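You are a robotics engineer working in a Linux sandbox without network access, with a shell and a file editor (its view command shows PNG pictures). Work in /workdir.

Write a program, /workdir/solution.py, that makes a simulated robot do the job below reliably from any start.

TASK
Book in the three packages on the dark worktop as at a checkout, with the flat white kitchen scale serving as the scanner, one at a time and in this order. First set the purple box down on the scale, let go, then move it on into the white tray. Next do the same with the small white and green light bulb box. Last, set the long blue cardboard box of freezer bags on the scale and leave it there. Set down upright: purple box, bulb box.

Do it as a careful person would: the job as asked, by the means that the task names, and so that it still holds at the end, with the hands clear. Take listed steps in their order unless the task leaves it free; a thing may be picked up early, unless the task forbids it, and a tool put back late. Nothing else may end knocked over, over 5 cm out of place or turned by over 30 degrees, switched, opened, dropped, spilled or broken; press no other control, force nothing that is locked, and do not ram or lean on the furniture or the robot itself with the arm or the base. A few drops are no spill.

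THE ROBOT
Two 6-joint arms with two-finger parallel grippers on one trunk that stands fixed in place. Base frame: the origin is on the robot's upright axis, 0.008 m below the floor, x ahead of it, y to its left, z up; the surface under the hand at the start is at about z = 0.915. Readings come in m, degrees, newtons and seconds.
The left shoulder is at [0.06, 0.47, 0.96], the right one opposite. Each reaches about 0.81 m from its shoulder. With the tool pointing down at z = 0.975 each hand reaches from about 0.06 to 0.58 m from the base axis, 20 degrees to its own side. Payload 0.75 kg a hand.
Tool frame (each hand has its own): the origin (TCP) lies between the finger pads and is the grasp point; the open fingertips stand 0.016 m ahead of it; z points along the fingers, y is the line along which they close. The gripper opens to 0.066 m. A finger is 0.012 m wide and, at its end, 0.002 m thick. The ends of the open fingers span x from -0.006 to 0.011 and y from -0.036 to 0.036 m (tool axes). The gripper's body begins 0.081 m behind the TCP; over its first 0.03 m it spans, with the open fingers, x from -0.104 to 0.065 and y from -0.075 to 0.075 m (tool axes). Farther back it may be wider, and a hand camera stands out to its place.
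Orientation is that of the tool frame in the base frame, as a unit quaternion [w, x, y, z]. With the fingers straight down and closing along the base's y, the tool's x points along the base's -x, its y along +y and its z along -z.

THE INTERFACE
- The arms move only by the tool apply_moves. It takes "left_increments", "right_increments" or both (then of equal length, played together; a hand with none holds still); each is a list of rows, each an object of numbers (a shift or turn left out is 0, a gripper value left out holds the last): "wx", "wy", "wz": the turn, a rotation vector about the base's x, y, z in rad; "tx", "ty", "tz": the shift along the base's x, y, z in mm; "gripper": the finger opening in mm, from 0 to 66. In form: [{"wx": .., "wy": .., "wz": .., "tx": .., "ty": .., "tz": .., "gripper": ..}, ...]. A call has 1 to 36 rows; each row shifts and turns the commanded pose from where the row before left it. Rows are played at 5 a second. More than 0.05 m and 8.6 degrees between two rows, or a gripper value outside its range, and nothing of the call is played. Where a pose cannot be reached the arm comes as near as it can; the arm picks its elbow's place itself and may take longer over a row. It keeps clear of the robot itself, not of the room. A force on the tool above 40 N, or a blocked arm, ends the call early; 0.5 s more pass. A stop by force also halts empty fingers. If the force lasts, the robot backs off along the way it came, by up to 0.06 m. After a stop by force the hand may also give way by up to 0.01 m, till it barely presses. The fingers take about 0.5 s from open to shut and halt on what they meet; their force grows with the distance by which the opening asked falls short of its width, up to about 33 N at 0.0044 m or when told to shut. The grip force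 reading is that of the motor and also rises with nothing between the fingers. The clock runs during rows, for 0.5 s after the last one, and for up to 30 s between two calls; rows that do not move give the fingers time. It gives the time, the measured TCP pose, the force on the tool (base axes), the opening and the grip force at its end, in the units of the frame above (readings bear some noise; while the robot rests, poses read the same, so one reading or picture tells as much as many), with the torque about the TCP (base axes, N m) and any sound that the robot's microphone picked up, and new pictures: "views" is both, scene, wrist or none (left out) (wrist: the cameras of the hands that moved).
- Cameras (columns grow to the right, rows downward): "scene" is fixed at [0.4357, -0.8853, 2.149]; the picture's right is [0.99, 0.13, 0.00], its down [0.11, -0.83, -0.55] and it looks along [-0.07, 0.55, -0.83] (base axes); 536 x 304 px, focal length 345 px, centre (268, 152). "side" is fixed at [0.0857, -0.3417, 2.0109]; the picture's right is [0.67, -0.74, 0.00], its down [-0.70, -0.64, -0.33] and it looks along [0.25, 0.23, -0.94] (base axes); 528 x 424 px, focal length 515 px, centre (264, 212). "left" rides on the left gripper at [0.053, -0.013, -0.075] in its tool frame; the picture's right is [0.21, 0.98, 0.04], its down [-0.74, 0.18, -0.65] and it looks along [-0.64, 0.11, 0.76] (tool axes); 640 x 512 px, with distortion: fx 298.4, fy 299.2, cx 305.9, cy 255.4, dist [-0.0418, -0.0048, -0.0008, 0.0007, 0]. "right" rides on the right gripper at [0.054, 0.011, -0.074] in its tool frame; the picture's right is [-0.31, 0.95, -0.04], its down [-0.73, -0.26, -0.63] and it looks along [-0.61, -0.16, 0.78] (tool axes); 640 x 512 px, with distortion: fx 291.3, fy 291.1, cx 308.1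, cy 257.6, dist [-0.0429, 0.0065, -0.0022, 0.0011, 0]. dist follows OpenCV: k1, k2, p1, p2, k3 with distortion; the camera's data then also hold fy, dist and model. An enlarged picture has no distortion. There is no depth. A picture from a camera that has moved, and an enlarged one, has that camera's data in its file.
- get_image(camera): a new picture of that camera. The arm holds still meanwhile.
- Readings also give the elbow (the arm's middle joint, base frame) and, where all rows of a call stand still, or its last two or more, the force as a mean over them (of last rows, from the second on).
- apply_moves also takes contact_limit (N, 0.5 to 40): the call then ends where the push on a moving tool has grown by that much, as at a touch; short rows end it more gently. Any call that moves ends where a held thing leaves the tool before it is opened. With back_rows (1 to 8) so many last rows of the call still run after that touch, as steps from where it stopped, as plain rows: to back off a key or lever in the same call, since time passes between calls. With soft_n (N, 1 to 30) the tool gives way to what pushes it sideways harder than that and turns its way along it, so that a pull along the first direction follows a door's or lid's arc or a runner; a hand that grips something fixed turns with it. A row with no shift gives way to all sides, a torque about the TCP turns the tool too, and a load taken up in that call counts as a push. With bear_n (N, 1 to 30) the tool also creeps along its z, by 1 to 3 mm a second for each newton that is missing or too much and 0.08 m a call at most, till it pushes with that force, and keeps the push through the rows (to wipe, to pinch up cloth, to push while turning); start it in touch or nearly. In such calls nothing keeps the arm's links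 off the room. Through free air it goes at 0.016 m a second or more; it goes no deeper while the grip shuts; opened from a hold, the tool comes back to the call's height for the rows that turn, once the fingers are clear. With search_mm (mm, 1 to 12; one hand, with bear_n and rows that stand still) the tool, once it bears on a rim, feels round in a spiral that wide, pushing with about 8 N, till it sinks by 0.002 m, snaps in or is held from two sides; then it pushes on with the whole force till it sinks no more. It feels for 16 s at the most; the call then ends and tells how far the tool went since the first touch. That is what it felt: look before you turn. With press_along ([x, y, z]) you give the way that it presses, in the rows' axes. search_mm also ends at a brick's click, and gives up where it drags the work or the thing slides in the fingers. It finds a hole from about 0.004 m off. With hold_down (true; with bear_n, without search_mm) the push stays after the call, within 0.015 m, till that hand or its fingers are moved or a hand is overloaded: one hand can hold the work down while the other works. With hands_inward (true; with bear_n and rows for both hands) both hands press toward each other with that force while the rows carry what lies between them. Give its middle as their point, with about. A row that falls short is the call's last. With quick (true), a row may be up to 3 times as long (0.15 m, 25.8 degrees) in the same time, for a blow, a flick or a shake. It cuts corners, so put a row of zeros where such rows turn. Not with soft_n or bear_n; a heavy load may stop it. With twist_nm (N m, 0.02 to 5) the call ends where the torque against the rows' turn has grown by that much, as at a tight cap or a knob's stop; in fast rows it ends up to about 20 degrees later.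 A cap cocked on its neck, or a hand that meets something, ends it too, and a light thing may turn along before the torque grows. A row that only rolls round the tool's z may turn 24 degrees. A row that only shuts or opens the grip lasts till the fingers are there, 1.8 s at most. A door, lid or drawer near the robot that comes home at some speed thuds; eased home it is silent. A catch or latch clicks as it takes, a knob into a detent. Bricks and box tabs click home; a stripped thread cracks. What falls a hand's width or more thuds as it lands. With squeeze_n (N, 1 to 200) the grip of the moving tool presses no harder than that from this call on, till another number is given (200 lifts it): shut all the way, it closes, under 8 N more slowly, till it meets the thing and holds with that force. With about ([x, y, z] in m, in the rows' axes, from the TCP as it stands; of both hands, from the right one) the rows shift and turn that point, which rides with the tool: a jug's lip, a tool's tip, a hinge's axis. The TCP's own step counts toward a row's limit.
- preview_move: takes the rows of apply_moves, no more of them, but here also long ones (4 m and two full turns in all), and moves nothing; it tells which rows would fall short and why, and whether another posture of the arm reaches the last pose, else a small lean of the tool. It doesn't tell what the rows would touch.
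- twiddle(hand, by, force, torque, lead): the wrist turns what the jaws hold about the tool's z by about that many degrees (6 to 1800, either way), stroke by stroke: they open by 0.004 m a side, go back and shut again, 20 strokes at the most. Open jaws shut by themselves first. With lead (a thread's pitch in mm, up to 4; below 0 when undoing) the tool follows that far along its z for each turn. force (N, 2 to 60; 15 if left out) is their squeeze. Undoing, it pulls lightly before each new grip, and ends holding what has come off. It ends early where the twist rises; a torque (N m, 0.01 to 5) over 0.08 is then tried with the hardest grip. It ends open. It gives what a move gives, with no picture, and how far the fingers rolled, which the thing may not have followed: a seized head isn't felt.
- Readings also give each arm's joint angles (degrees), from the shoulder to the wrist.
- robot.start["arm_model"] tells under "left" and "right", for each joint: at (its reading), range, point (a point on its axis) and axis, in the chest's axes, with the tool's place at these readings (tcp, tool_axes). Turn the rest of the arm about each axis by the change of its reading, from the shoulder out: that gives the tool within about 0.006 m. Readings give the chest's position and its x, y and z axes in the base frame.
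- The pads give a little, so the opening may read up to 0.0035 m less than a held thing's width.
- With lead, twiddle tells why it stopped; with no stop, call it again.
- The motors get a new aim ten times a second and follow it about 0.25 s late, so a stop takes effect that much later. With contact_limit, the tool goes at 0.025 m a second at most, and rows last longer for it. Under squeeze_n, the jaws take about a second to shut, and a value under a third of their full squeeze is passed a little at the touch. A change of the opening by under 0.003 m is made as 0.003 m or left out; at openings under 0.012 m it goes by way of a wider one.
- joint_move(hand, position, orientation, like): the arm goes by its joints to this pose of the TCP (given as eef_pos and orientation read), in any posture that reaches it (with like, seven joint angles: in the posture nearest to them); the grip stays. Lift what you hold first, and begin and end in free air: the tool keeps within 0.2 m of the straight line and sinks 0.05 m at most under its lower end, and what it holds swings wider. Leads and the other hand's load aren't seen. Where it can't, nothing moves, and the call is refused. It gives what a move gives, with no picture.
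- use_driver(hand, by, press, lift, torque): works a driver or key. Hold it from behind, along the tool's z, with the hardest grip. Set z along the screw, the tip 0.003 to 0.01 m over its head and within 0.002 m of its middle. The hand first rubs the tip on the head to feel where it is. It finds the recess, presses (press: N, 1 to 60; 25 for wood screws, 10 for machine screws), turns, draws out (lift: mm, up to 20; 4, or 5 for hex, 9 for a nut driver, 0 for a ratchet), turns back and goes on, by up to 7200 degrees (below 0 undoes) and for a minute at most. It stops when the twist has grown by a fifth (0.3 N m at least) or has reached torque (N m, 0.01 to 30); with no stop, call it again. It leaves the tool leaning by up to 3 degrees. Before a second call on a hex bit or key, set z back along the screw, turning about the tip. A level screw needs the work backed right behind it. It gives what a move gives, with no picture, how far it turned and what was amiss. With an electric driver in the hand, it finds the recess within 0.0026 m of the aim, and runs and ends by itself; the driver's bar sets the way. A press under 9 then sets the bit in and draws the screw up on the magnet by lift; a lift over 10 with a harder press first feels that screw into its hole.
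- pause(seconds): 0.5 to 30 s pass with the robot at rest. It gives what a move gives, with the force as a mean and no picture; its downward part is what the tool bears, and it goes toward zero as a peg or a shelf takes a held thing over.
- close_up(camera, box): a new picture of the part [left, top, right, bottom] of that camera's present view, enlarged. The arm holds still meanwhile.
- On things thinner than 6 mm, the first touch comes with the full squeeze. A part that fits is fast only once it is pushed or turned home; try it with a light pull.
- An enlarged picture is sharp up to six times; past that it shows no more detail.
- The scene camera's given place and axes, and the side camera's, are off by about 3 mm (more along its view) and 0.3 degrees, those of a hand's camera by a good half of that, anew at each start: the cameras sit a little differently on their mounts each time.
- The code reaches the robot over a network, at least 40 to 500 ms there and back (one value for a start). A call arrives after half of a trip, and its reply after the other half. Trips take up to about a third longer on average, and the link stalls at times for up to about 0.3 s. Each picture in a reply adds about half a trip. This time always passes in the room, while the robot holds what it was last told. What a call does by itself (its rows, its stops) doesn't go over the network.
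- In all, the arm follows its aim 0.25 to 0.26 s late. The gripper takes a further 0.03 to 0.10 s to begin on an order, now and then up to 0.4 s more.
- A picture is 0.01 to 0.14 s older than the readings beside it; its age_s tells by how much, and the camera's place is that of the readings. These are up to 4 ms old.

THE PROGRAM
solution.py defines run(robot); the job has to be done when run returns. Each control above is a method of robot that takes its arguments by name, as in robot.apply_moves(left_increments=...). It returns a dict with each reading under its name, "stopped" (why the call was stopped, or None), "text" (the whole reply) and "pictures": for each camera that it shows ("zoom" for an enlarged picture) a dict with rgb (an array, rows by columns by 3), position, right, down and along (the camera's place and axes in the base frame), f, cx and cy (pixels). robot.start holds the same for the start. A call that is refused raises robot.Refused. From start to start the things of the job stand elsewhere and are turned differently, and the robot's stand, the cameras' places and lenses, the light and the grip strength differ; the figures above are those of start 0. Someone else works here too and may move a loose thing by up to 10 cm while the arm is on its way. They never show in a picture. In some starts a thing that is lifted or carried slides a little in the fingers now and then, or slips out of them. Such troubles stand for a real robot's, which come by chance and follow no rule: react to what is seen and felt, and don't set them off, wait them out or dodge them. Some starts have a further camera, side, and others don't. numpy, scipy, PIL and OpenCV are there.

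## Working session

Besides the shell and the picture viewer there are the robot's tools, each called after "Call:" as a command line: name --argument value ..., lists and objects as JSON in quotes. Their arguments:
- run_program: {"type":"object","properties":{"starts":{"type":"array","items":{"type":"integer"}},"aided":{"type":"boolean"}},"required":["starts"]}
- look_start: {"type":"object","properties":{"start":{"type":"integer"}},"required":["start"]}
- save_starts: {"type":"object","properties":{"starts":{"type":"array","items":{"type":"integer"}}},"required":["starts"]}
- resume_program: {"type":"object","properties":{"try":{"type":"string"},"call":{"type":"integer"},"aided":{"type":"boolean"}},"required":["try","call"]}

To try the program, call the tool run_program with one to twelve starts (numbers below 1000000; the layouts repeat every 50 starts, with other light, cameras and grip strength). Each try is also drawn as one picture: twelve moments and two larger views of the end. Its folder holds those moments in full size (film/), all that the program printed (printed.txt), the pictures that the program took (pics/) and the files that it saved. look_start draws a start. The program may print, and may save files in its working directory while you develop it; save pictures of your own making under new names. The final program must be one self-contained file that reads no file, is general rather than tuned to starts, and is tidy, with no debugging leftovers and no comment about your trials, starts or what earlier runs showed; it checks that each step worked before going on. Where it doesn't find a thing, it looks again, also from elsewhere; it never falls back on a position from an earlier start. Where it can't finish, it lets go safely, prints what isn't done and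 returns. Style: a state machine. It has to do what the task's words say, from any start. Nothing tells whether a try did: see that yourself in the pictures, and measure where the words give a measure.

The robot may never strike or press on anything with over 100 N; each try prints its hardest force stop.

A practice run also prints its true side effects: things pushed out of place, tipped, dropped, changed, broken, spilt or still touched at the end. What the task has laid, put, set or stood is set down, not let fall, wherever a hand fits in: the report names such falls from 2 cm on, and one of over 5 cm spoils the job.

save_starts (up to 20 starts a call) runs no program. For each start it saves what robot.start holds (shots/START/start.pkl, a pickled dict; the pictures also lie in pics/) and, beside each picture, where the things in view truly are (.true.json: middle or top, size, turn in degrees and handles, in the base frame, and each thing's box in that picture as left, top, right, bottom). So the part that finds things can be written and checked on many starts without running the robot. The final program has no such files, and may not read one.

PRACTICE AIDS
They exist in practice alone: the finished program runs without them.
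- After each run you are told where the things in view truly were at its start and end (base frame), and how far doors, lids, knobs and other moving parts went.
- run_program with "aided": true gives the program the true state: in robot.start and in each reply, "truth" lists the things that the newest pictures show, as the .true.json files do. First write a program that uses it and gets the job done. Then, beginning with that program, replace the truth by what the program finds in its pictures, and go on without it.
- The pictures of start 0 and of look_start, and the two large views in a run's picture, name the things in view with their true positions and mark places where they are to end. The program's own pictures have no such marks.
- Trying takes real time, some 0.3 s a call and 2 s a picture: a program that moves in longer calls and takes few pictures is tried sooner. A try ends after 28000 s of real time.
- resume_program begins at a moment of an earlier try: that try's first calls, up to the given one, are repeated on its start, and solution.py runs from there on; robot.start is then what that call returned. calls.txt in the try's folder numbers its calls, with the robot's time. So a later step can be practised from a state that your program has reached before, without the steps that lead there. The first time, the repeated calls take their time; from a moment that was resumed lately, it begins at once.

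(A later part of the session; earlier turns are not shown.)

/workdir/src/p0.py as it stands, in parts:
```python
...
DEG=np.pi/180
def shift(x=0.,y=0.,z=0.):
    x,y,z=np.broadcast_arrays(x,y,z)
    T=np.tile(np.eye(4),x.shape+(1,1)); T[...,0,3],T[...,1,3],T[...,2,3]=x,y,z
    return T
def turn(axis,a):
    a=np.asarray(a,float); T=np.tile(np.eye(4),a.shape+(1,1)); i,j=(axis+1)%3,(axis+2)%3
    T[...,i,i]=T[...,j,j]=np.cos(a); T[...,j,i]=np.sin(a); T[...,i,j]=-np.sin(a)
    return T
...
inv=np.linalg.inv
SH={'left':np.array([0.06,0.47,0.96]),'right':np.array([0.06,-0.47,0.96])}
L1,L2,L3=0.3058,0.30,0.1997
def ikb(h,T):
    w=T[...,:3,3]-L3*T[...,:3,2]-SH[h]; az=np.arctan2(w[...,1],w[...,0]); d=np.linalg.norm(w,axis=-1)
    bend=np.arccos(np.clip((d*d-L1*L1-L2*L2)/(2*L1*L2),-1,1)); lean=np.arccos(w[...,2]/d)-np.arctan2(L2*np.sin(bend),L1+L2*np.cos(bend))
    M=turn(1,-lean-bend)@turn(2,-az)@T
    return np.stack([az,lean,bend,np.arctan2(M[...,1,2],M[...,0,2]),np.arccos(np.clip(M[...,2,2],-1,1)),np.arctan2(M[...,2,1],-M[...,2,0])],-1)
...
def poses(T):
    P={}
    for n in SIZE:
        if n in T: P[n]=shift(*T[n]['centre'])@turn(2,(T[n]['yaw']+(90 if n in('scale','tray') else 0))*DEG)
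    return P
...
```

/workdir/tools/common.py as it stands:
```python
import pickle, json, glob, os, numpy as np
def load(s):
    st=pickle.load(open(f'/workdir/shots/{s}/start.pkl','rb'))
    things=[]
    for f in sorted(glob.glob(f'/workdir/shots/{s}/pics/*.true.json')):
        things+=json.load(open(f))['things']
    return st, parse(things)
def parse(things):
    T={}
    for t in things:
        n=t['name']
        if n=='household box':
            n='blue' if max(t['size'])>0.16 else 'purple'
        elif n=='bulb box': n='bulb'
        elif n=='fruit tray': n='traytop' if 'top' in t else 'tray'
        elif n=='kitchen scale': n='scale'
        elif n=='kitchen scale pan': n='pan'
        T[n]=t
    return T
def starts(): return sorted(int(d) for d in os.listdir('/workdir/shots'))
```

View /workdir/v/b.png

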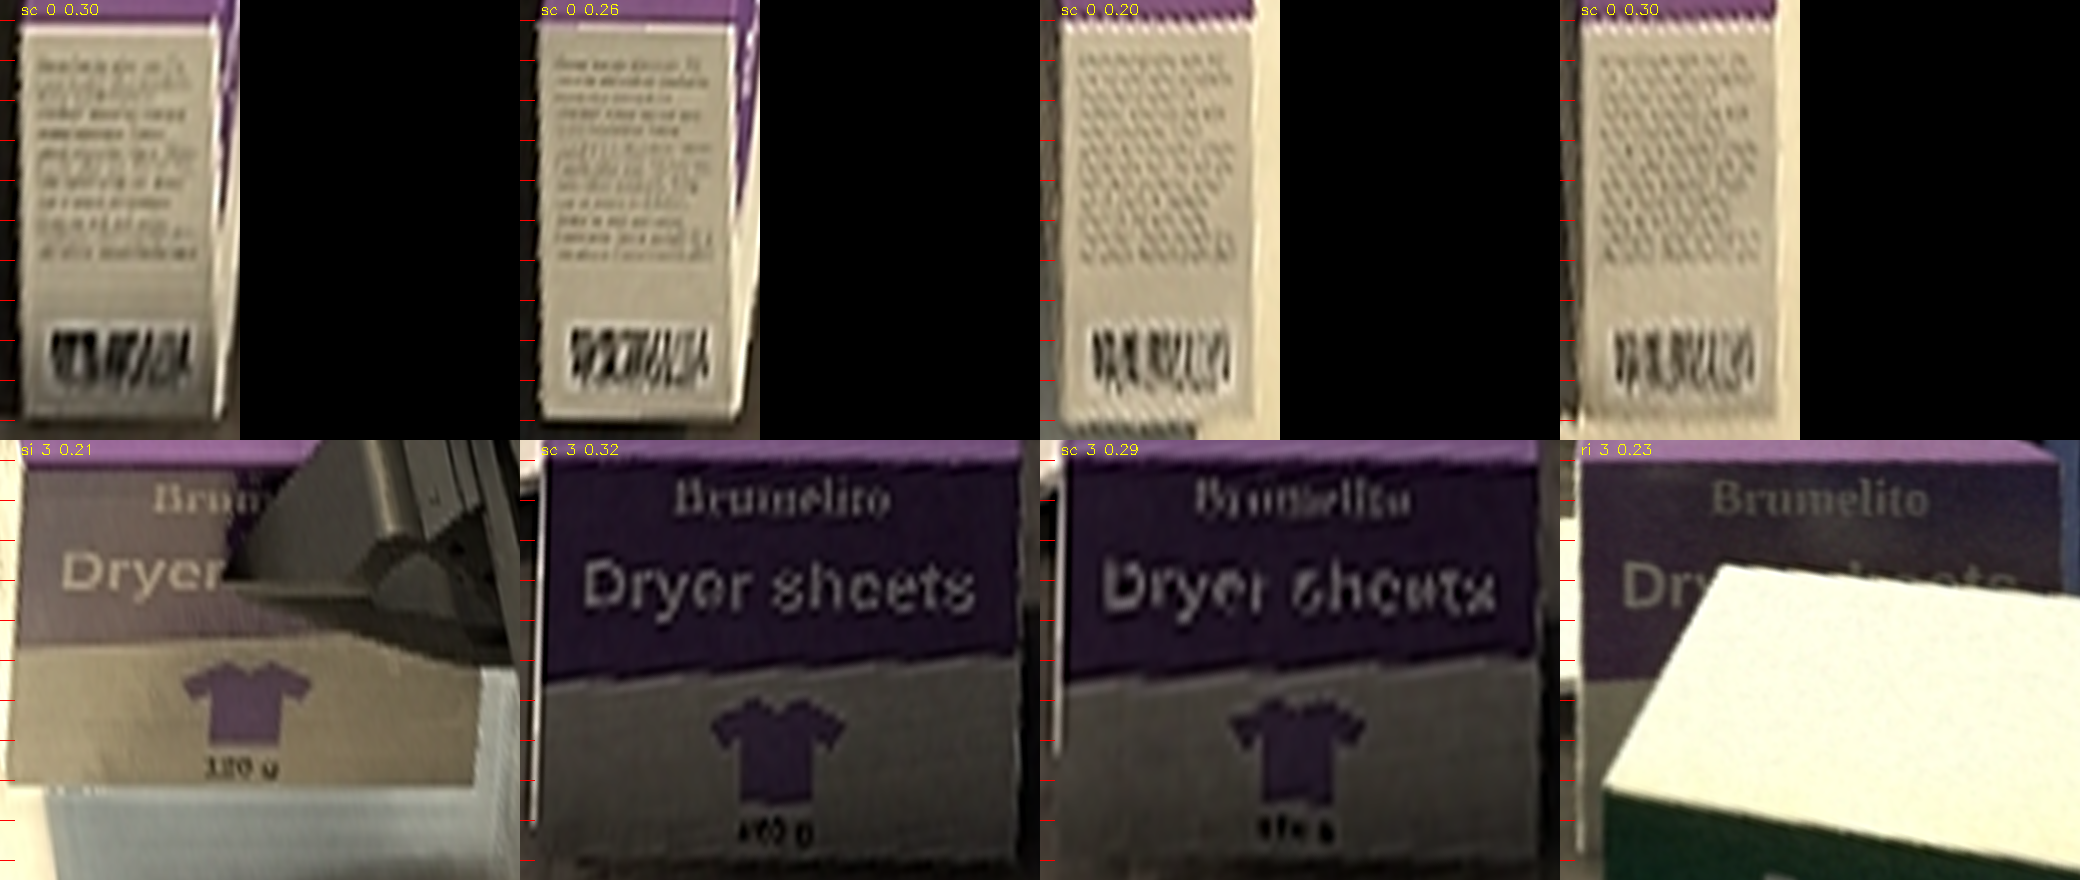

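View /workdir/v/a.png

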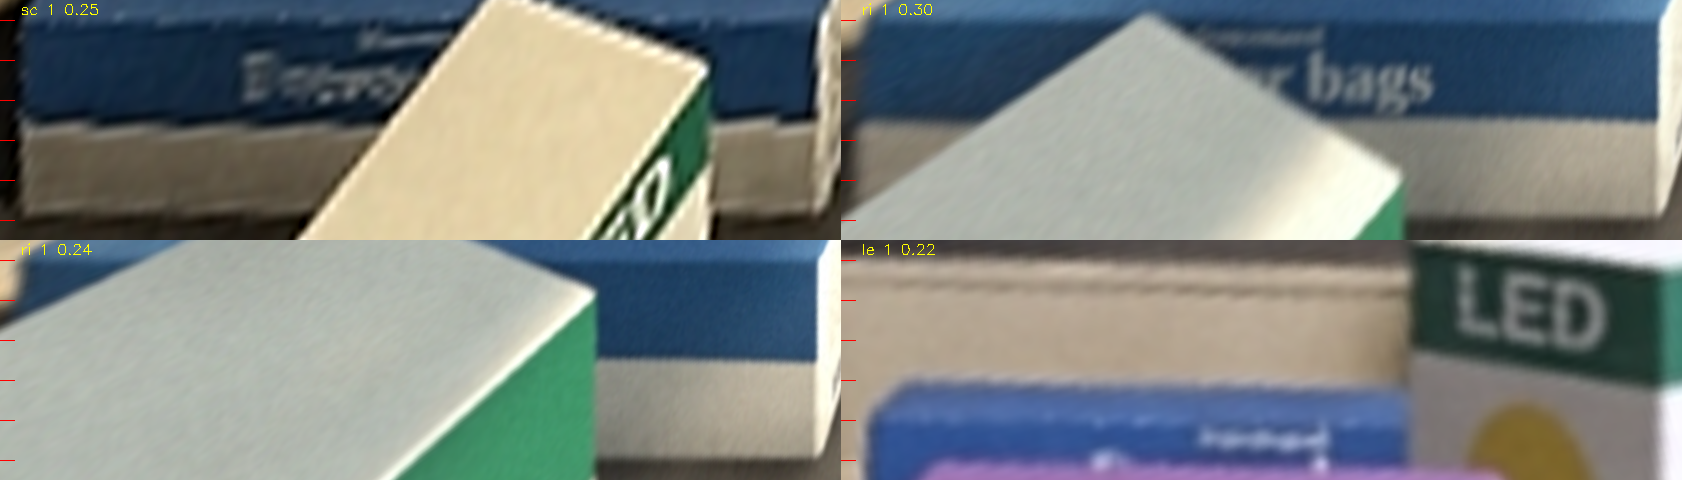

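```bash
cd /workdir && cat > /tmp/a.py <<'E'
import sys; sys.path+=['tools','src']
from common import *; from p0 import *
np.set_printoptions(precision=2,suppress=True,linewidth=170,floatmode='fixed',sign=' ')
for s in starts():
    st,T=load(s); P=poses(T); p=st['pictures']
    o=''
    if 'mini oven timer dial' in T and 'tray' in P:
        d=T['mini oven timer dial']; yaw=np.arctan2(d['axis'][1],d['axis'][0]); O=shift(*(np.array(d['centre'])-[0,0,.121]))@turn(2,yaw)
        v=P['tray'][:3,3]-P['scale'][:3,3]
        o=f"yaw {yaw/DEG:5.1f} line {np.arctan2(-v[0],v[1])/DEG-yaw/DEG:5.1f} sc {(inv(O)@P['scale'])[:2,3]} {T['scale']['yaw']+90-yaw/DEG:4.0f} tr {(inv(O)@P['tray'])[:2,3]}"+' box x'+str(np.array([(inv(O)@P[n])[0,3] for n in('purple','bulb','blue') if n in P]))
    print(s,np.array(p['scene']['position']),p['scene']['rgb'].shape[1],round(p['scene']['f']),np.array(p['side']['position']) if 'side' in p else '-',o)
E
python /tmp/a.py; cat tools/fric2.py | head -40
```

```text
0 [ 0.44 -0.89  2.15] 536 345 [ 0.09 -0.34  2.01] yaw  -5.8 line   4.8 sc [-0.13  0.05]    6 tr [-0.15  0.29] box x[-0.14 -0.17 -0.15]
1 [ 0.03  0.46  1.79] 536 358 [ 0.36 -0.04  2.01] yaw  -1.7 line   5.6 sc [-0.13  0.06]   -4 tr [-0.15  0.29] box x[-0.18 -0.21 -0.15]
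2 [ 0.35 -1.29  2.02] 536 418 [ 0.37 -0.05  2.30] yaw   1.7 line   3.9 sc [-0.13  0.05]    4 tr [-0.15  0.29] box x[-0.17 -0.13 -0.15]
3 [ 0.23 -0.97  2.01] 536 409 [ 0.33  0.30  2.32] yaw   2.9 line   9.1 sc [-0.12  0.05]    5 tr [-0.16  0.32] box x[-0.08 -0.19 -0.14]
4 [-0.77 -0.95  2.04] 536 418 [ 0.48 -0.41  2.31] yaw   4.0 line   7.4 sc [-0.13  0.06]  -10 tr [-0.16  0.31] box x[-0.17 -0.08 -0.22]
5 [ 0.44 -0.63  1.80] 536 275 [ 0.14  0.10  2.02] yaw   3.4 line   5.3 sc [-0.13  0.06]   -3 tr [-0.16  0.31] box x[-0.24 -0.16 -0.10]
6 [ 0.28  0.52  1.74] 536 292 [ 0.39 -0.18  1.99] yaw   0.6 line   3.0 sc [-0.13  0.05]   -4 tr [-0.14  0.28] box x[-0.16 -0.20 -0.14]
7 [ 0.51  0.46  1.81] 536 325 [ 0.47 -0.59  2.28] yaw  -5.1 line   6.6 sc [-0.12  0.06]   -7 tr [-0.15  0.30] box x[-0.17 -0.09 -0.09]
8 [-0.00 -0.63  1.72] 536 366 [ 0.44  0.03  2.02] yaw   2.9 line   2.1 sc [-0.14  0.05]   -6 tr [-0.15  0.30] box x[-0.21 -0.12 -0.12]
9 [ 0.41 -0.64  1.77] 536 285 [-0.17 -0.17  2.24] yaw  -1.1 line   3.6 sc [-0.14  0.05]    1 tr [-0.15  0.28] box x[-0.17 -0.22 -0.11]
10 [ 0.50  0.55  1.76] 536 310 [ 0.45 -0.25  2.33] yaw   4.6 line   5.8 sc [-0.13  0.05]   -9 tr [-0.15  0.30] box x[-0.15 -0.18 -0.13]
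11 [ 0.27  0.45  1.81] 536 286 [ 0.49 -0.45  2.29] yaw  -2.9 line   6.5 sc [-0.12  0.04]  -13 tr [-0.15  0.28] box x[-0.09 -0.15 -0.11]
12 [ 0.18 -1.31  2.24] 536 418 [ 0.40 -0.08  2.03] yaw  -5.1 line   2.9 sc [-0.14  0.05]   -6 tr [-0.16  0.31] box x[-0.21 -0.09 -0.15]
13 [ 0.15 -0.59  1.79] 536 368 [ 0.48  0.42  2.29] yaw   1.7 line   5.5 sc [-0.13  0.05]   -5 tr [-0.15  0.28] box x[-0.12 -0.22 -0.09]
14 [ 0.40  0.49  1.81] 536 299 [ 0.30 -0.32  2.32] yaw  -2.9 line   5.5 sc [-0.13  0.05]   -9 tr [-0.15  0.31] box x[-0.17 -0.17 -0.14]
15 [-0.05 -0.77  1.70] 536 314 [ 0.58  0.21  2.06] yaw   6.3 line   2.4 sc [-0.14  0.05]  -11 tr [-0.15  0.30] box x[-0.16 -0.14 -0.15]
16 [ 0.21 -0.90  1.54] 536 316 [ 0.47 -0.25  2.34] yaw   1.7 line   6.7 sc [-0.13  0.04]    8 tr [-0.16  0.29] box x[-0.09 -0.08 -0.23]
17 [ 0.37 -0.93  2.20] 536 309 [ 0.39 -0.32  2.15] 
18 [ 0.22 -1.13  1.68] 536 418 [ 0.34  0.15  1.96] yaw  -0.6 line   5.9 sc [-0.13  0.05]   15 tr [-0.15  0.30] box x[-0.11 -0.07 -0.14]
19 [ 0.32  0.11  1.98] 536 295 [-0.32 -0.47  1.63] yaw   0.0 line   6.3 sc [-0.13  0.06]   -4 tr [-0.16  0.29] box x[-0.19 -0.10 -0.12]
20 [ 0.32 -0.73  1.74] 536 318 [ 0.45 -0.03  2.01] yaw   5.1 line   2.2 sc [-0.13  0.05]   -1 tr [-0.14  0.29] box x[-0.10 -0.18 -0.10]
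21 [ 0.47 -1.30  1.88] 536 418 [ 0.27 -0.22  2.10] yaw  -1.7 line   4.1 sc [-0.12  0.06]    8 tr [-0.14  0.29] box x[-0.08 -0.22 -0.15]
22 [ 0.35  0.55  1.84] 536 253 [ 0.40 -0.07  2.11] yaw  -0.6 line   7.6 sc [-0.12  0.05]    3 tr [-0.16  0.30] box x[-0.12 -0.23 -0.18]
23 [ 0.01 -0.59  1.91] 536 371 [ 0.35 -0.04  2.08] yaw  -1.1 line   6.2 sc [-0.14  0.05]    1 tr [-0.16  0.28] box x[-0.09 -0.09 -0.16]
24 [-0.11 -0.82  1.96] 536 418 [ 0.33  0.07  2.00] yaw  -0.6 line   5.7 sc [-0.13  0.05]    5 tr [-0.15  0.30] box x[-0.19 -0.20 -0.13]
25 [ 0.31 -0.83  1.60] 536 290 [ 0.26 -0.15  2.01] yaw  -3.4 line   3.7 sc [-0.14  0.06]    8 tr [-0.16  0.30] box x[-0.10 -0.22 -0.15]
26 [ 0.35 -0.84  1.60] 536 295 [ 0.31 -0.14  2.02] yaw  -1.7 line   2.7 sc [-0.13  0.06]    3 tr [-0.14  0.30] box x[-0.20 -0.22 -0.14]
27 [ 0.46 -0.75  1.68] 536 291 [ 0.39 -0.05  2.02] yaw   5.8 line   6.4 sc [-0.13  0.05]    3 tr [-0.15  0.29] box x[-0.19 -0.09 -0.11]
28 [-0.24 -0.35  1.81] 536 418 [ 0.49 -0.37  2.34] yaw  -5.1 line   4.2 sc [-0.14  0.04]    1 tr [-0.16  0.29] box x[-0.23 -0.19 -0.10]
29 [ 0.11 -0.76  1.60] 536 324 [ 0.54 -0.09  2.33] yaw  -6.3 line   7.9 sc [-0.13  0.06]  -11 tr [-0.16  0.31] box x[-0.17 -0.14 -0.15]
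30 [ 0.53 -0.59  1.80] 536 272 [ 0.24  0.11  2.02] yaw   6.9 line   3.5 sc [-0.13  0.06]    0 tr [-0.15  0.30] box x[-0.15 -0.20 -0.13]
31 [ 0.31 -0.83  1.99] 536 418 [ 0.37  0.13  1.95] yaw   4.0 line   3.5 sc [-0.14  0.06]    4 tr [-0.16  0.29] box x[-0.17 -0.13 -0.19]
32 [ 0.39 -0.70  1.72] 536 277 [ 0.53  0.02  2.34] yaw   2.9 line   5.9 sc [-0.13  0.05]    1 tr [-0.16  0.27] box x[-0.17 -0.09 -0.15]
33 [ 0.38 -0.86  1.85] 536 337 [ 0.18 -0.18  2.09] yaw   3.4 line   5.2 sc [-0.14  0.06]    3 tr [-0.16  0.32] box x[-0.09 -0.21 -0.09]
34 [-0.18 -0.69  1.62] 536 384 [ 0.13 -0.17  2.04] yaw  -1.7 line   7.5 sc [-0.12  0.05]   16 tr [-0.15  0.30] box x[-0.13 -0.15 -0.16]
35 [ 0.18 -0.98  1.92] 536 418 [ 0.39  0.46  2.24] yaw  -2.3 line   6.5 sc [-0.13  0.07]    4 tr [-0.16  0.28] box x[-0.13 -0.14 -0.13]
36 [ 0.33 -1.43  2.07] 536 418 [ 0.41  0.20  1.91] yaw  -5.1 line   6.9 sc [-0.14  0.06]   -5 tr [-0.17  0.28] box x[-0.17 -0.07 -0.17]
37 [ 0.37  0.50  1.85] 536 320 [ 0.09  0.21  2.33] 
38 [ 0.42 -1.07  1.87] 536 409 [ 0.29 -0.07  2.00] yaw  -0.6 line   1.3 sc [-0.14  0.04]   -8 tr [-0.14  0.28] box x[-0.08 -0.14 -0.22]
39 [ 0.18 -0.95  1.74] 536 416 [ 0.46 -0.17  2.11] yaw  -1.7 line   5.8 sc [-0.12  0.05]  -13 tr [-0.15  0.29] box x[-0.15 -0.13 -0.17]
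import sys; sys.path+=['tools','src']
from exp_base import *
from scipy.optimize import least_squares
np.set_printoptions(precision=2,suppress=True,linewidth=190,floatmode='fixed',sign=' ')
for run in sys.argv[1:]:
  for h in ('right',):
    L=[]
    for e in pickle.load(open(run+'/log.pkl','rb')):
        if 'cmd' in e and e['h']==h:
            if any('reach' in k for k in e['r']): break
            L.append(e)
    Q=np.array([np.degrees(ik(h,np.array(e['r'][h+'_eef_pos']),Ro.from_quat(e['r'][h+'_orientation'],scalar_first=True).as_matrix())) for e in L])
    J=np.array([e['r'][h+'_joint angles'] for e in L])[:,[0,1,3,4,5,6]]
    print('ik-reading',(Q-J).mean(0),(Q-J).std(0))
    dQ=np.diff(Q,axis=0); free=np.array([e['tag'].split()[-1:] not in (['down'],['shut'],['lift'],['over'],['open']) for e in L[1:]])
    def E(x): return np.array([np.degrees(ik(h,e['cmd'][0]+x[:3]/1000,e['cmd'][1]@Ro.from_rotvec(x[3:6],degrees=True).as_matrix())) for e in L])[1:]-Q[1:]
    def res(x): return np.r_[((E(x)-np.sign(dQ)*x[6:12]-x[12:18])*(np.abs(dQ)>1)*free[:,None]).ravel(),x[12:18]*[3,.1,.1,3,.1,3],x[:3]*.02]
    x=least_squares(res,np.zeros(18),loss='soft_l1',f_scale=.2).x; print(x)
    for e,d,c in list(zip(L[1:],dQ,E(x))):
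        if 'down' not in e['tag']: print(f"{e['tag']:14s}",np.clip(d,-9.99,9.99),c,e['r'][h+'_contact_force'])
```

```bash
cd /workdir && cat > solution.py <<'E'
import numpy as np, pickle
from scipy.spatial.transform import Rotation
E
sed -n '3,19p' src/p0.py >> solution.py && cat >> solution.py <<'E'
def fkb(h,q):
    return shift(*SH[h])@turn(2,q[...,0])@turn(1,q[...,1])@shift(z=L1)@turn(1,q[...,2])@shift(z=L2)@turn(2,q[...,3])@turn(1,q[...,4])@turn(2,q[...,5])@shift(z=L3)
def tool(c):
    c=np.asarray(c,float); return shift(c[...,0],c[...,1],c[...,2])@turn(2,c[...,3])@turn(1,np.pi-c[...,4])
def run(robot):
    log=[]; R={'r':robot.start}; rng=np.random.default_rng(1)
    def pose(h):
        r=R['r']; T=shift(*r[h+'_eef_pos']); T[:3,:3]=Rotation.from_quat(r[h+'_orientation'],scalar_first=True).as_matrix(); return T
    cmd={h:ikb(h,pose(h)) for h in SH}
    def go(goal,tag,rest=0):
        kw={}; n=int(np.ceil(max(np.abs(goal[h]-cmd[h]).max() for h in SH)/(3*DEG)))+1
        for h in SH:
            P=fkb(h,np.linspace(cmd[h],goal[h],n+1))
            rows=np.c_[np.diff(P[:,:3,3],axis=0)*1000,Rotation.from_matrix(P[1:,:3,:3]@np.swapaxes(P[:-1,:3,:3],1,2)).as_rotvec()]
            kw[h+'_increments']=[dict(zip(('tx','ty','tz','wx','wy','wz'),map(float,r))) for r in rows]+[{}]*rest
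        for i in range(0,n+rest,36): R['r']=robot.apply_moves(**{k:v[i:i+36] for k,v in kw.items()})
        cmd.update(goal); log.append(dict(tag=tag,cmd=dict(cmd),q={h:ikb(h,pose(h)) for h in SH},r={k:v for k,v in R['r'].items() if k!='pictures'}))
        if R['r']['stopped']: print(tag,R['r']['stopped'])
    for c in [(.15,.27,1.15,-60,10),(.3,.3,1.13,-20,10),(.35,.14,1.13,-60,15),(.46,.13,1.13,-30,25)]:
        base={h:ikb(h,tool((c[0],s*c[1],c[2],s*c[3]*DEG,c[4]*DEG))) for h,s in(('left',1),('right',-1))}
        go(base,'far'); go(base,'rest')
        for k in range(6):
            d=rng.choice([-1,1],6)*2.2*DEG if k%2==0 else -d
            go({h:base[h]+d for h in SH},'swing',rest=0 if k<2 else 2)
            if k<2: go(cmd,'rest')
        for k in range(8): go({h:cmd[h]-d*.18 for h in SH},'creep')
    pickle.dump(log,open('log.pkl','wb'))
E
python -c "import solution"
```

```text
(no output)
```

Call:
run_program --starts '[2,10]'

```text
start 2: the program crashed; ended at 0 s after 0 calls; force stops 0; side effects: none; picture: runs/006_start2/film.png
truly, at the start (base frame, m): household box middle [0.337, -0.112, 0.953], turned 76.0 degrees; kitchen scale pan top [0.381, 0.058, 0.921], turned -84.0 degrees; fruit tray top [0.339, 0.298, 0.909], turned -94.0 degrees; bulb box middle [0.372, -0.227, 0.958], turned -91.0 degrees; household box middle [0.354, -0.3, 0.928], turned 176.0 degrees; mini oven door middle [0.507, 0.294, 1.115], turned to 0.0 degrees (shut 0.0, open 86.0); kitchen scale tare button middle [0.283, -0.008, 0.922], slid to -0.0 (shut 0.0, open 0.002); fruit tray middle [0.339, 0.298, 0.91], turned -94.0 degrees; kitchen scale middle [0.363, 0.056, 0.912], turned -84.0 degrees; mini oven function dial middle [0.499,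 0.015, 1.12], turned to 0.0 degrees (shut 0.0, open 140.0); mini oven timer dial middle [0.499, 0.015, 1.024], turned to 0.0 degrees (shut 0.0, open 240.0); mini oven temperature dial middle [0.499, 0.015, 1.215], turned to 0.0 degrees (shut 0.0, open 240.0); blender plug middle [0.525, -0.19, 0.927], turned 10.0 degrees; mini oven rack middle [0.667, 0.301, 1.076], slid to 0.0 (shut 0.0, open 0.14); blender speed dial middle [0.627, -0.192, 1.003], turned to 0.0 degrees (shut 0.0, open 120.0); worktop drawer middle [0.456, 0.166, 0.757], slid to 0.0 (shut 0.0, open 0.4)
truly, at the end (base frame, m): household box middle [0.337, -0.112, 0.953], turned 76.0 degrees; kitchen scale pan top [0.381, 0.058, 0.921], turned -84.0 degrees; fruit tray top [0.339, 0.298, 0.909], turned -94.0 degrees; bulb box middle [0.372, -0.227, 0.958], turned -91.0 degrees; household box middle [0.354, -0.3, 0.928], turned 176.0 degrees; mini oven door middle [0.507, 0.294, 1.115], turned to 0.0 degrees (shut 0.0, open 86.0); kitchen scale tare button middle [0.283, -0.008, 0.922], slid to -0.0 (shut 0.0, open 0.002); fruit tray middle [0.339, 0.298, 0.91], turned -94.0 degrees; kitchen scale middle [0.363, 0.056, 0.912], turned -84.0 degrees; mini oven function dial middle [0.499, 0.015, 1.12], turned to 0.0 degrees (shut 0.0, open 140.0); mini oven timer dial middle [0.499, 0.015, 1.024], turned to 0.0 degrees (shut 0.0, open 240.0); mini oven temperature dial middle [0.499, 0.015, 1.215], turned to 0.0 degrees (shut 0.0, open 240.0); blender plug middle [0.525, -0.19, 0.927], turned 10.0 degrees; mini oven rack middle [0.667, 0.301, 1.076], slid to 0.0 (shut 0.0, open 0.14); blender speed dial middle [0.627, -0.192, 1.003], turned to 0.0 degrees (shut 0.0, open 120.0); worktop drawer middle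 [0.456, 0.166, 0.757], slid to 0.0 (shut 0.0, open 0.4)
truly, parts that move: mini oven door turns from 0 (shut) to 86 (open) degrees: 0 at the start, 0 to 0 on the way, 0 at the end; kitchen scale tare button slides from 0 (shut) to 2 (open) mm: -0 at the start, -0 to -0 on the way, -0 at the end; mini oven function dial turns from 0 (shut) to 140 (open) degrees: 0 at the start, 0 to 0 on the way, 0 at the end; mini oven timer dial turns from 0 (shut) to 240 (open) degrees: 0 at the start, 0 to 0 on the way, 0 at the end; mini oven temperature dial turns from 0 (shut) to 240 (open) degrees: 0 at the start, 0 to 0 on the way, 0 at the end; mini oven rack slides from 0 (shut) to 140 (open) mm: 0 at the start, 0 to 0 on the way, 0 at the end; blender speed dial turns from 0 (shut) to 120 (open) degrees: 0 at the start, 0 to 0 on the way, 0 at the end; worktop drawer slides from 0 (shut) to 400 (open) mm: 0 at the start, 0 to 0 on the way, 0 at the end
Traceback (most recent call last):
  File "solution.py", line 40, in run
    go(base,'far'); go(base,'rest')
    ~~^^^^^^^^^^^^
  File "solution.py", line 30, in go
    kw={}; n=int(np.ceil(max(np.abs(goal[h]-cmd[h]).max() for h in SH)/(3*DEG)))+1
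                         ~~~^^^^^^^^^^^^^^^^^^^^^^^^^^^^^^^^^^^^^^^^^^
  File "solution.py", line 30, in <genexpr>
    kw={}; n=int(np.ceil(max(np.abs(goal[h]-cmd[h]).max() for h in SH)/(3*DEG)))+1
                                    ~~~~~~~^~~~~~~
TypeError: unsupported operand type(s) for -: 'NoneType' and 'NoneType'

start 10: the program crashed; ended at 0 s after 0 calls; force stops 0; side effects: none; picture: runs/006_start10/film.png
truly, at the start (base frame, m): household box middle [0.426, -0.177, 0.95], turned -46.0 degrees; kitchen scale pan top [0.445, 0.007, 0.918], turned -94.0 degrees; fruit tray top [0.382, 0.256, 0.906], turned -79.0 degrees; bulb box middle [0.401, -0.277, 0.955], turned 11.0 degrees; household box middle [0.461, -0.391, 0.925], turned -152.0 degrees; kitchen scale tare button middle [0.337, -0.04, 0.919], slid to -0.0 (shut 0.0, open 0.002); kitchen scale middle [0.427, 0.009, 0.909], turned -94.0 degrees; mini oven function dial middle [0.56, -0.029, 1.117], turned to 0.0 degrees (shut 0.0, open 140.0); fruit tray middle [0.382, 0.256, 0.907], turned -79.0 degrees; mini oven timer dial middle [0.56, -0.029, 1.021], turned to 0.0 degrees (shut 0.0, open 240.0); mini oven temperature dial middle [0.56, -0.029, 1.212], turned to 0.0 degrees (shut 0.0, open 240.0); mini oven door middle [0.556, 0.25, 1.112], turned to 0.0 degrees (shut 0.0, open 86.0); blender plug middle [0.593, -0.255, 0.924], turned 12.0 degrees; blender speed dial middle [0.696, -0.23, 1.0], turned to 0.0 degrees (shut 0.0, open 120.0); worktop drawer middle [0.511, 0.12, 0.754], slid to 0.0 (shut 0.0, open 0.4); drill bit case middle [0.729, -0.104, 1.031], turned -90.0 degrees
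truly, at the end (base frame, m): household box middle [0.426, -0.177, 0.95], turned -46.0 degrees; kitchen scale pan top [0.445, 0.007, 0.918], turned -94.0 degrees; fruit tray top [0.382, 0.256, 0.906], turned -79.0 degrees; bulb box middle [0.401, -0.277, 0.955], turned 11.0 degrees; household box middle [0.461, -0.391, 0.925], turned -152.0 degrees; kitchen scale tare button middle [0.337, -0.04, 0.919], slid to -0.0 (shut 0.0, open 0.002); kitchen scale middle [0.427, 0.009, 0.909], turned -94.0 degrees; mini oven function dial middle [0.56, -0.029, 1.117], turned to 0.0 degrees (shut 0.0, open 140.0); fruit tray middle [0.382, 0.256, 0.907], turned -79.0 degrees; mini oven timer dial middle [0.56, -0.029, 1.021], turned to 0.0 degrees (shut 0.0, open 240.0); mini oven temperature dial middle [0.56, -0.029, 1.212], turned to 0.0 degrees (shut 0.0, open 240.0); mini oven door middle [0.556, 0.25, 1.112], turned to 0.0 degrees (shut 0.0, open 86.0); blender plug middle [0.593, -0.255, 0.924], turned 12.0 degrees; blender speed dial middle [0.696, -0.23, 1.0], turned to 0.0 degrees (shut 0.0, open 120.0); worktop drawer middle [0.511, 0.12, 0.754], slid to 0.0 (shut 0.0, open 0.4); drill bit case middle [0.729, -0.104, 1.031], turned -90.0 degrees
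truly, parts that move: kitchen scale tare button slides from 0 (shut) to 2 (open) mm: -0 at the start, -0 to -0 on the way, -0 at the end; mini oven function dial turns from 0 (shut) to 140 (open) degrees: 0 at the start, 0 to 0 on the way, 0 at the end; mini oven timer dial turns from 0 (shut) to 240 (open) degrees: 0 at the start, 0 to 0 on the way, 0 at the end; mini oven temperature dial turns from 0 (shut) to 240 (open) degrees: 0 at the start, 0 to 0 on the way, 0 at the end; mini oven door turns from 0 (shut) to 86 (open) degrees: 0 at the start, 0 to 0 on the way, 0 at the end; blender speed dial turns from 0 (shut) to 120 (open) degrees: 0 at the start, 0 to 0 on the way, 0 at the end; worktop drawer slides from 0 (shut) to 400 (open) mm: 0 at the start, 0 to 0 on the way, 0 at the end
Traceback (most recent call last):
  File "solution.py", line 40, in run
    go(base,'far'); go(base,'rest')
    ~~^^^^^^^^^^^^
  File "solution.py", line 30, in go
    kw={}; n=int(np.ceil(max(np.abs(goal[h]-cmd[h]).max() for h in SH)/(3*DEG)))+1
                         ~~~^^^^^^^^^^^^^^^^^^^^^^^^^^^^^^^^^^^^^^^^^^
  File "solution.py", line 30, in <genexpr>
    kw={}; n=int(np.ceil(max(np.abs(goal[h]-cmd[h]).max() for h in SH)/(3*DEG)))+1
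                                    ~~~~~~~^~~~~~~
TypeError: unsupported operand type(s) for -: 'NoneType' and 'NoneType'
```

```bash
cd /workdir && python - <<'E'
s=open('solution.py').read()
s=s.replace("def fkb",open('src/p0.py').read().split('\n')[19]+"\ndef fkb")
open('solution.py','w').write(s)
E
cat > tools/mock0.py <<'E'
import sys; sys.path+=['tools','.']
from common import *
from scipy.spatial.transform import Rotation as Ro
class Robot:
    class Refused(Exception): pass
    def __init__(s,k): s.start,_=load(k); s.r=dict(s.start); s.r['stopped']=None; s.n=0
    def apply_moves(s,**kw):
        s.n+=1
        for h in('left','right'):
            rows=kw.get(h+'_increments',[]); assert len(rows)<=36
            for r in rows:
                t=np.array([r.get(k,0) for k in('tx','ty','tz')])/1000; w=np.array([r.get(k,0) for k in('wx','wy','wz')])
                assert np.linalg.norm(t)<=.05 and np.linalg.norm(w)<=.15,(t,w)
                s.r[h+'_eef_pos']=s.r[h+'_eef_pos']+t; s.r[h+'_orientation']=(Ro.from_rotvec(w)*Ro.from_quat(s.r[h+'_orientation'],scalar_first=True)).as_quat(scalar_first=True)
        return dict(s.r)
import solution; r=Robot(int(sys.argv[1])); os.chdir('/tmp'); solution.run(r); print('calls',r.n)
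E
python tools/mock0.py 2; python tools/mock0.py 10
```

```text
calls 72
calls 72
```

Call:
run_program --starts '[2,10]' --aided true

```text
start 2: the program ran to its end; ended at 96 s after 72 calls; force stops 1, the hardest at 40 N; side effects: none; picture: runs/007_start2/film.png
truly, at the start (base frame, m): household box middle [0.337, -0.112, 0.953], turned 76.0 degrees; kitchen scale pan top [0.381, 0.058, 0.921], turned -84.0 degrees; fruit tray top [0.339, 0.298, 0.909], turned -94.0 degrees; bulb box middle [0.372, -0.227, 0.958], turned -91.0 degrees; household box middle [0.354, -0.3, 0.928], turned 176.0 degrees; mini oven door middle [0.507, 0.294, 1.115], turned to 0.0 degrees (shut 0.0, open 86.0); kitchen scale tare button middle [0.283, -0.008, 0.922], slid to -0.0 (shut 0.0, open 0.002); fruit tray middle [0.339, 0.298, 0.91], turned -94.0 degrees; kitchen scale middle [0.363, 0.056, 0.912], turned -84.0 degrees; mini oven function dial middle [0.499, 0.015, 1.12], turned to 0.0 degrees (shut 0.0, open 140.0); mini oven timer dial middle [0.499, 0.015, 1.024], turned to 0.0 degrees (shut 0.0, open 240.0); mini oven temperature dial middle [0.499, 0.015, 1.215], turned to 0.0 degrees (shut 0.0, open 240.0); blender plug middle [0.525, -0.19, 0.927], turned 10.0 degrees; mini oven rack middle [0.667, 0.301, 1.076], slid to 0.0 (shut 0.0, open 0.14); blender speed dial middle [0.627, -0.192, 1.003], turned to 0.0 degrees (shut 0.0, open 120.0); worktop drawer middle [0.456, 0.166, 0.757], slid to 0.0 (shut 0.0, open 0.4)
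truly, at the end (base frame, m): household box middle [0.337, -0.112, 0.953], turned 76.0 degrees; kitchen scale pan top [0.381, 0.058, 0.921], turned -84.0 degrees; fruit tray top [0.339, 0.298, 0.909], turned -94.0 degrees; bulb box middle [0.372, -0.227, 0.958], turned -91.0 degrees; household box middle [0.354, -0.3, 0.928], turned 176.0 degrees; mini oven function dial middle [0.499, 0.015, 1.12], turned to 0.0 degrees (shut 0.0, open 140.0); mini oven timer dial middle [0.499, 0.015, 1.024], turned to 0.0 degrees (shut 0.0, open 240.0); mini oven temperature dial middle [0.499, 0.015, 1.215], turned to -0.0 degrees (shut 0.0, open 240.0); blender speed dial middle [0.627, -0.192, 1.003], turned to 0.0 degrees (shut 0.0, open 120.0); blender plug middle [0.525, -0.19, 0.927], turned 10.0 degrees; drill bit case middle [0.667, -0.06, 1.034], turned -88.0 degrees; drill bit case lid middle [0.665, -0.038, 1.034], turned to 0.0 degrees (shut 0.0, open 100.0); mini oven door middle [0.507, 0.294, 1.115], turned to 0.0 degrees (shut 0.0, open 86.0); kitchen scale middle [0.363, 0.056, 0.912], turned -84.0 degrees; blender jug middle [0.698, -0.231, 1.166], turned -100.0 degrees; blender middle [0.702, -0.205, 0.987], turned -100.0 degrees
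truly, parts that move: mini oven door turns from 0 (shut) to 86 (open) degrees: 0 at the start, 0 to 0 on the way, 0 at the end; kitchen scale tare button slides from 0 (shut) to 2 (open) mm: -0 at the start, -0 to -0 on the way, -0 at the end; mini oven function dial turns from 0 (shut) to 140 (open) degrees: 0 at the start, 0 to 0 on the way, 0 at the end; mini oven timer dial turns from 0 (shut) to 240 (open) degrees: 0 at the start, 0 to 0 on the way, 0 at the end; mini oven temperature dial turns from 0 (shut) to 240 (open) degrees: 0 at the start, 0 to 0 on the way, -0 at the end; mini oven rack slides from 0 (shut) to 140 (open) mm: 0 at the start, 0 to 0 on the way, 0 at the end; blender speed dial turns from 0 (shut) to 120 (open) degrees: 0 at the start, 0 to 0 on the way, 0 at the end; worktop drawer slides from 0 (shut) to 400 (open) mm: 0 at the start, 0 to 0 on the way, 0 at the end
swing stopped in row 4 (left hand): the force on the tool passed its limit at 40 N (the readings are from after the stop); the commanded pose is now the measured one

start 10: the program ran to its end; ended at 98 s after 72 calls; force stops 0; side effects: none; picture: runs/007_start10/film.png
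truly, at the start (base frame, m): household box middle [0.426, -0.177, 0.95], turned -46.0 degrees; kitchen scale pan top [0.445, 0.007, 0.918], turned -94.0 degrees; fruit tray top [0.382, 0.256, 0.906], turned -79.0 degrees; bulb box middle [0.401, -0.277, 0.955], turned 11.0 degrees; household box middle [0.461, -0.391, 0.925], turned -152.0 degrees; kitchen scale tare button middle [0.337, -0.04, 0.919], slid to -0.0 (shut 0.0, open 0.002); kitchen scale middle [0.427, 0.009, 0.909], turned -94.0 degrees; mini oven function dial middle [0.56, -0.029, 1.117], turned to 0.0 degrees (shut 0.0, open 140.0); fruit tray middle [0.382, 0.256, 0.907], turned -79.0 degrees; mini oven timer dial middle [0.56, -0.029, 1.021], turned to 0.0 degrees (shut 0.0, open 240.0); mini oven temperature dial middle [0.56, -0.029, 1.212], turned to 0.0 degrees (shut 0.0, open 240.0); mini oven door middle [0.556, 0.25, 1.112], turned to 0.0 degrees (shut 0.0, open 86.0); blender plug middle [0.593, -0.255, 0.924], turned 12.0 degrees; blender speed dial middle [0.696, -0.23, 1.0], turned to 0.0 degrees (shut 0.0, open 120.0); worktop drawer middle [0.511, 0.12, 0.754], slid to 0.0 (shut 0.0, open 0.4); drill bit case middle [0.729, -0.104, 1.031], turned -90.0 degrees
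truly, at the end (base frame, m): household box middle [0.426, -0.177, 0.95], turned -46.0 degrees; kitchen scale pan top [0.445, 0.007, 0.918], turned -94.0 degrees; fruit tray top [0.382, 0.256, 0.906], turned -79.0 degrees; bulb box middle [0.401, -0.277, 0.955], turned 11.0 degrees; household box middle [0.461, -0.391, 0.925], turned -152.0 degrees; mini oven function dial middle [0.56, -0.029, 1.117], turned to 0.0 degrees (shut 0.0, open 140.0); mini oven door middle [0.556, 0.25, 1.112], turned to 0.0 degrees (shut 0.0, open 86.0); mini oven temperature dial middle [0.56, -0.029, 1.212], turned to 0.0 degrees (shut 0.0, open 240.0); mini oven timer dial middle [0.56, -0.029, 1.021], turned to 0.0 degrees (shut 0.0, open 240.0); kitchen scale middle [0.427, 0.009, 0.909], turned -94.0 degrees; kitchen scale tare button middle [0.337, -0.04, 0.919], slid to -0.0 (shut 0.0, open 0.002); blender plug middle [0.593, -0.255, 0.924], turned 12.0 degrees; fruit tray middle [0.382, 0.256, 0.907], turned -79.0 degrees; blender speed dial middle [0.696, -0.23, 1.0], turned to 0.0 degrees (shut 0.0, open 120.0); drill bit case middle [0.729, -0.104, 1.031], turned -90.0 degrees; drill bit case lid middle [0.728, -0.081, 1.031], turned to 0.0 degrees (shut 0.0, open 100.0)
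truly, parts that move: kitchen scale tare button slides from 0 (shut) to 2 (open) mm: -0 at the start, -0 to -0 on the way, -0 at the end; mini oven function dial turns from 0 (shut) to 140 (open) degrees: 0 at the start, 0 to 0 on the way, 0 at the end; mini oven timer dial turns from 0 (shut) to 240 (open) degrees: 0 at the start, 0 to 0 on the way, 0 at the end; mini oven temperature dial turns from 0 (shut) to 240 (open) degrees: 0 at the start, 0 to 0 on the way, 0 at the end; mini oven door turns from 0 (shut) to 86 (open) degrees: 0 at the start, 0 to 0 on the way, 0 at the end; blender speed dial turns from 0 (shut) to 120 (open) degrees: 0 at the start, 0 to 0 on the way, 0 at the end; worktop drawer slides from 0 (shut) to 400 (open) mm: 0 at the start, 0 to 0 on the way, 0 at the end; washing machine power button slides from 0 (shut) to 3 (open) mm: -0 at the start, -0 to -0 on the way, -0 at the end
```

```bash
cd /workdir && cat > /tmp/a.py <<'E'
import pickle,numpy as np
np.set_printoptions(precision=2,suppress=True,linewidth=170,floatmode='fixed',sign=' ')
for run in('007_start2','007_start10'):
    L=pickle.load(open(f'runs/{run}/log.pkl','rb'))
    for h in('left','right'):
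        E=np.degrees([e['cmd'][h]-e['q'][h] for e in L]); C=np.degrees([e['cmd'][h] for e in L]); S=np.sign(np.diff(C,axis=0,prepend=C[:1]))
        for b in range(4):
            idx=[i for i in range(18*b,18*b+18) if L[i]['tag']=='swing' and 1]
            out=np.array([np.linalg.lstsq(np.c_[S[idx,j],np.ones(len(idx))],E[idx,j],rcond=None)[0] for j in range(6)])
            print(run[4:],h[0],C[18*b][1:].round(),'d',out[:,0],'b',out[:,1],'res',np.abs(E[idx]-S[idx]*out[:,0]-out[:,1]).max(0))
    if run.endswith('10'):
        for i in range(36,54): print(L[i]['tag'].ljust(6),S[i],E[i],L[i]['r'][h+'_contact_force'])
E
python /tmp/a.py
```

```text
start2 l [-19.00  90.00   1.00  99.00  -7.00] d [ 0.08  0.80  0.57  0.16  0.35  0.18] b [-0.64 -0.04  0.61  0.72 -0.60 -0.52] res [ 0.31  0.40  0.50  0.17  0.16  0.24]
start2 l [ -6.00  84.00   3.00  92.00 -17.00] d [ 0.15  0.99  0.50  0.11  0.33  0.23] b [-0.38 -0.08  0.37  0.54 -0.54 -0.45] res [ 0.45  0.15  0.49  0.28  0.35  0.46]
start2 l [19.00 57.00 -3.00 89.00 12.00] d [ 0.17  1.22  0.47  0.19  0.28  0.15] b [-0.34 -0.51  0.27  0.89 -0.70 -0.36] res [ 0.11  0.87  0.22  0.15  0.11  0.08]
start2 l [ 31.00  43.00   5.00  83.00 -12.00] d [ 1.18  0.91  0.00  0.33  0.41  0.62] b [ 2.13 -2.12  1.65  1.90  0.69 -3.55] res [ 2.22  2.87  3.08  1.27  1.56  2.83]
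start2 r [-19.00  90.00  -1.00  99.00   7.00] d [-0.04  0.60  0.39  0.11  0.28  0.26] b [ 0.98 -0.14  0.79 -1.12 -0.74  0.71] res [ 0.63  0.23  0.22  0.12  0.24  0.49]
start2 r [-6.00 84.00 -3.00 92.00 17.00] d [ 0.02  0.76  0.49  0.27  0.23  0.11] b [ 0.72 -0.20  0.42 -0.79 -0.51  0.67] res [ 0.25  0.16  0.30  0.21  0.19  0.49]
start2 r [ 19.00  57.00   3.00  89.00 -12.00] d [ 0.17  0.96  0.26  0.16  0.12  0.25] b [ 0.55 -0.67  0.61 -1.02 -0.89  0.48] res [ 0.06  0.63  0.11  0.13  0.20  0.13]
start2 r [31.00 43.00 -5.00 83.00 12.00] d [ 0.38  1.04  0.41  0.14  0.45  0.43] b [ 1.15 -2.32  1.49 -0.10  0.53 -0.52] res [ 1.20  3.12  2.80  1.19  1.72  1.36]
start10 l [-19.00  90.00   1.00  99.00  -7.00] d [ 0.27  0.71  0.33  0.22  0.20  0.17] b [-1.24 -0.12  1.34  1.30 -1.36 -0.99] res [ 0.18  0.21  0.27  0.26  0.13  0.39]
start10 l [ -6.00  84.00   3.00  92.00 -17.00] d [ 0.11  0.77  0.32  0.15  0.29  0.29] b [-0.89  0.01  0.66  0.96 -0.91 -0.88] res [ 0.17  0.12  0.25  0.15  0.09  0.14]
start10 l [19.00 57.00 -3.00 89.00 12.00] d [ 0.31  1.13  0.37  0.18  0.25  0.19] b [-0.57 -0.71  1.16  1.28 -1.56 -0.36] res [ 0.10  0.92  0.08  0.20  0.33  0.31]
start10 l [ 31.00  43.00   5.00  83.00 -12.00] d [ 0.22  1.19  0.49  0.12  0.33  0.22] b [-0.48 -0.64  0.59  1.00 -0.78 -0.56] res [ 0.12  0.80  0.41  0.22  0.39  0.30]
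start10 r [-19.00  90.00  -1.00  99.00   7.00] d [ 0.09  0.63  0.42 -0.04  0.33  0.01] b [ 0.69 -0.11  0.71 -0.90 -0.69  0.50] res [ 0.33  0.28  0.31  0.10  0.19  0.29]
start10 r [-6.00 84.00 -3.00 92.00 17.00] d [ 0.21  0.75  0.47  0.07  0.30  0.12] b [ 0.57 -0.12  0.45 -0.73 -0.72  0.66] res [ 0.17  0.14  0.14  0.27  0.24  0.42]
start10 r [ 19.00  57.00   3.00  89.00 -12.00] d [ 0.19  0.89  0.43  0.25  0.24  0.21] b [ 0.54 -0.72  0.48 -1.04 -0.80  0.52] res [ 0.15  0.53  0.36  0.08  0.23  0.11]
start10 r [31.00 43.00 -5.00 83.00 12.00] d [ 0.17  1.13  0.58  0.22  0.33  0.14] b [ 0.28 -0.64  0.18 -0.84 -0.40  0.59] res [ 0.10  0.55  0.19  0.11  0.10  0.21]
far    [ 1.00  1.00 -1.00  1.00 -1.00 -1.00] [ 0.80  0.16 -0.11 -1.31 -0.82  0.35] [-10.2, -11.4, -9.4]
rest   [ 0.00  0.00  0.00  0.00  0.00  0.00] [ 0.79  0.12 -0.07 -1.31 -0.82  0.34] [-11.3, -11.0, -9.4]
swing  [ 1.00 -1.00  1.00 -1.00 -1.00  1.00] [ 0.77 -1.76  1.10 -1.35 -1.26  0.71] [11.9, 13.9, 10.2]
rest   [ 0.00  0.00  0.00  0.00  0.00  0.00] [ 0.77 -1.74  1.09 -1.35 -1.27  0.71] [12.1, 13.9, 9.9]
swing  [-1.00  1.00 -1.00  1.00  1.00 -1.00] [ 0.27  0.11  0.02 -0.72 -0.46  0.23] [-11.6, -11.2, -11.2]
rest   [ 0.00  0.00  0.00  0.00  0.00  0.00] [ 0.29 -0.02  0.22 -0.76 -0.63  0.24] [-12.4, -11.0, -11.1]
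swing  [ 0.00 -1.00  0.00 -1.00 -1.00  1.00] [ 0.42 -1.68  0.11 -1.29 -0.80  0.79] [0.5, 0.8, -7.0]
swing  [ 1.00  1.00  1.00  1.00  1.00 -1.00] [ 0.67 -0.04  1.02 -0.88 -0.62  0.42] [1.6, 0.9, 4.1]
swing  [ 0.00  0.00 -1.00  0.00 -1.00  1.00] [ 0.68 -0.20  0.26 -1.02 -1.05  0.70] [-10.3, -10.9, -8.6]
swing  [-1.00 -1.00  1.00 -1.00  1.00 -1.00] [ 0.41 -1.67  0.76 -1.25 -0.59  0.26] [7.2, 8.2, 2.7]
creep  [ 1.00  1.00 -1.00  1.00 -1.00  1.00] [ 0.57 -1.21  0.31 -0.81 -0.98  0.43] [4.3, 2.8, 0.8]
creep  [ 1.00  1.00 -1.00  1.00 -1.00  1.00] [ 0.56 -0.87  0.06 -0.81 -0.97  0.52] [-1.3, -2.3, -4.3]
creep  [ 1.00  1.00 -1.00  1.00 -1.00  1.00] [ 0.50 -0.42  0.53 -0.79 -1.30  0.61] [-8.2, -9.6, -8.5]
creep  [ 1.00  1.00 -1.00  1.00 -1.00  1.00] [ 0.53 -0.26  0.73 -0.72 -1.43  0.49] [-4.9, -6.6, -2.6]
creep  [ 1.00  1.00 -1.00  1.00 -1.00  1.00] [ 0.53 -0.09  0.52 -0.94 -1.30  0.49] [-7.3, -8.7, -5.6]
creep  [ 1.00  1.00 -1.00  1.00 -1.00  1.00] [ 0.56 -0.21  0.60 -0.88 -1.50  0.37] [-7.8, -10.4, -8.7]
creep  [ 1.00  1.00 -1.00  1.00 -1.00  1.00] [ 0.33 -0.01  0.19 -0.64 -1.04  0.22] [-10.4, -11.6, -9.1]
creep  [ 1.00  1.00 -1.00  1.00 -1.00  1.00] [ 0.39  0.01  0.28 -0.60 -1.02  0.31] [-5.1, -8.2, -3.8]
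```

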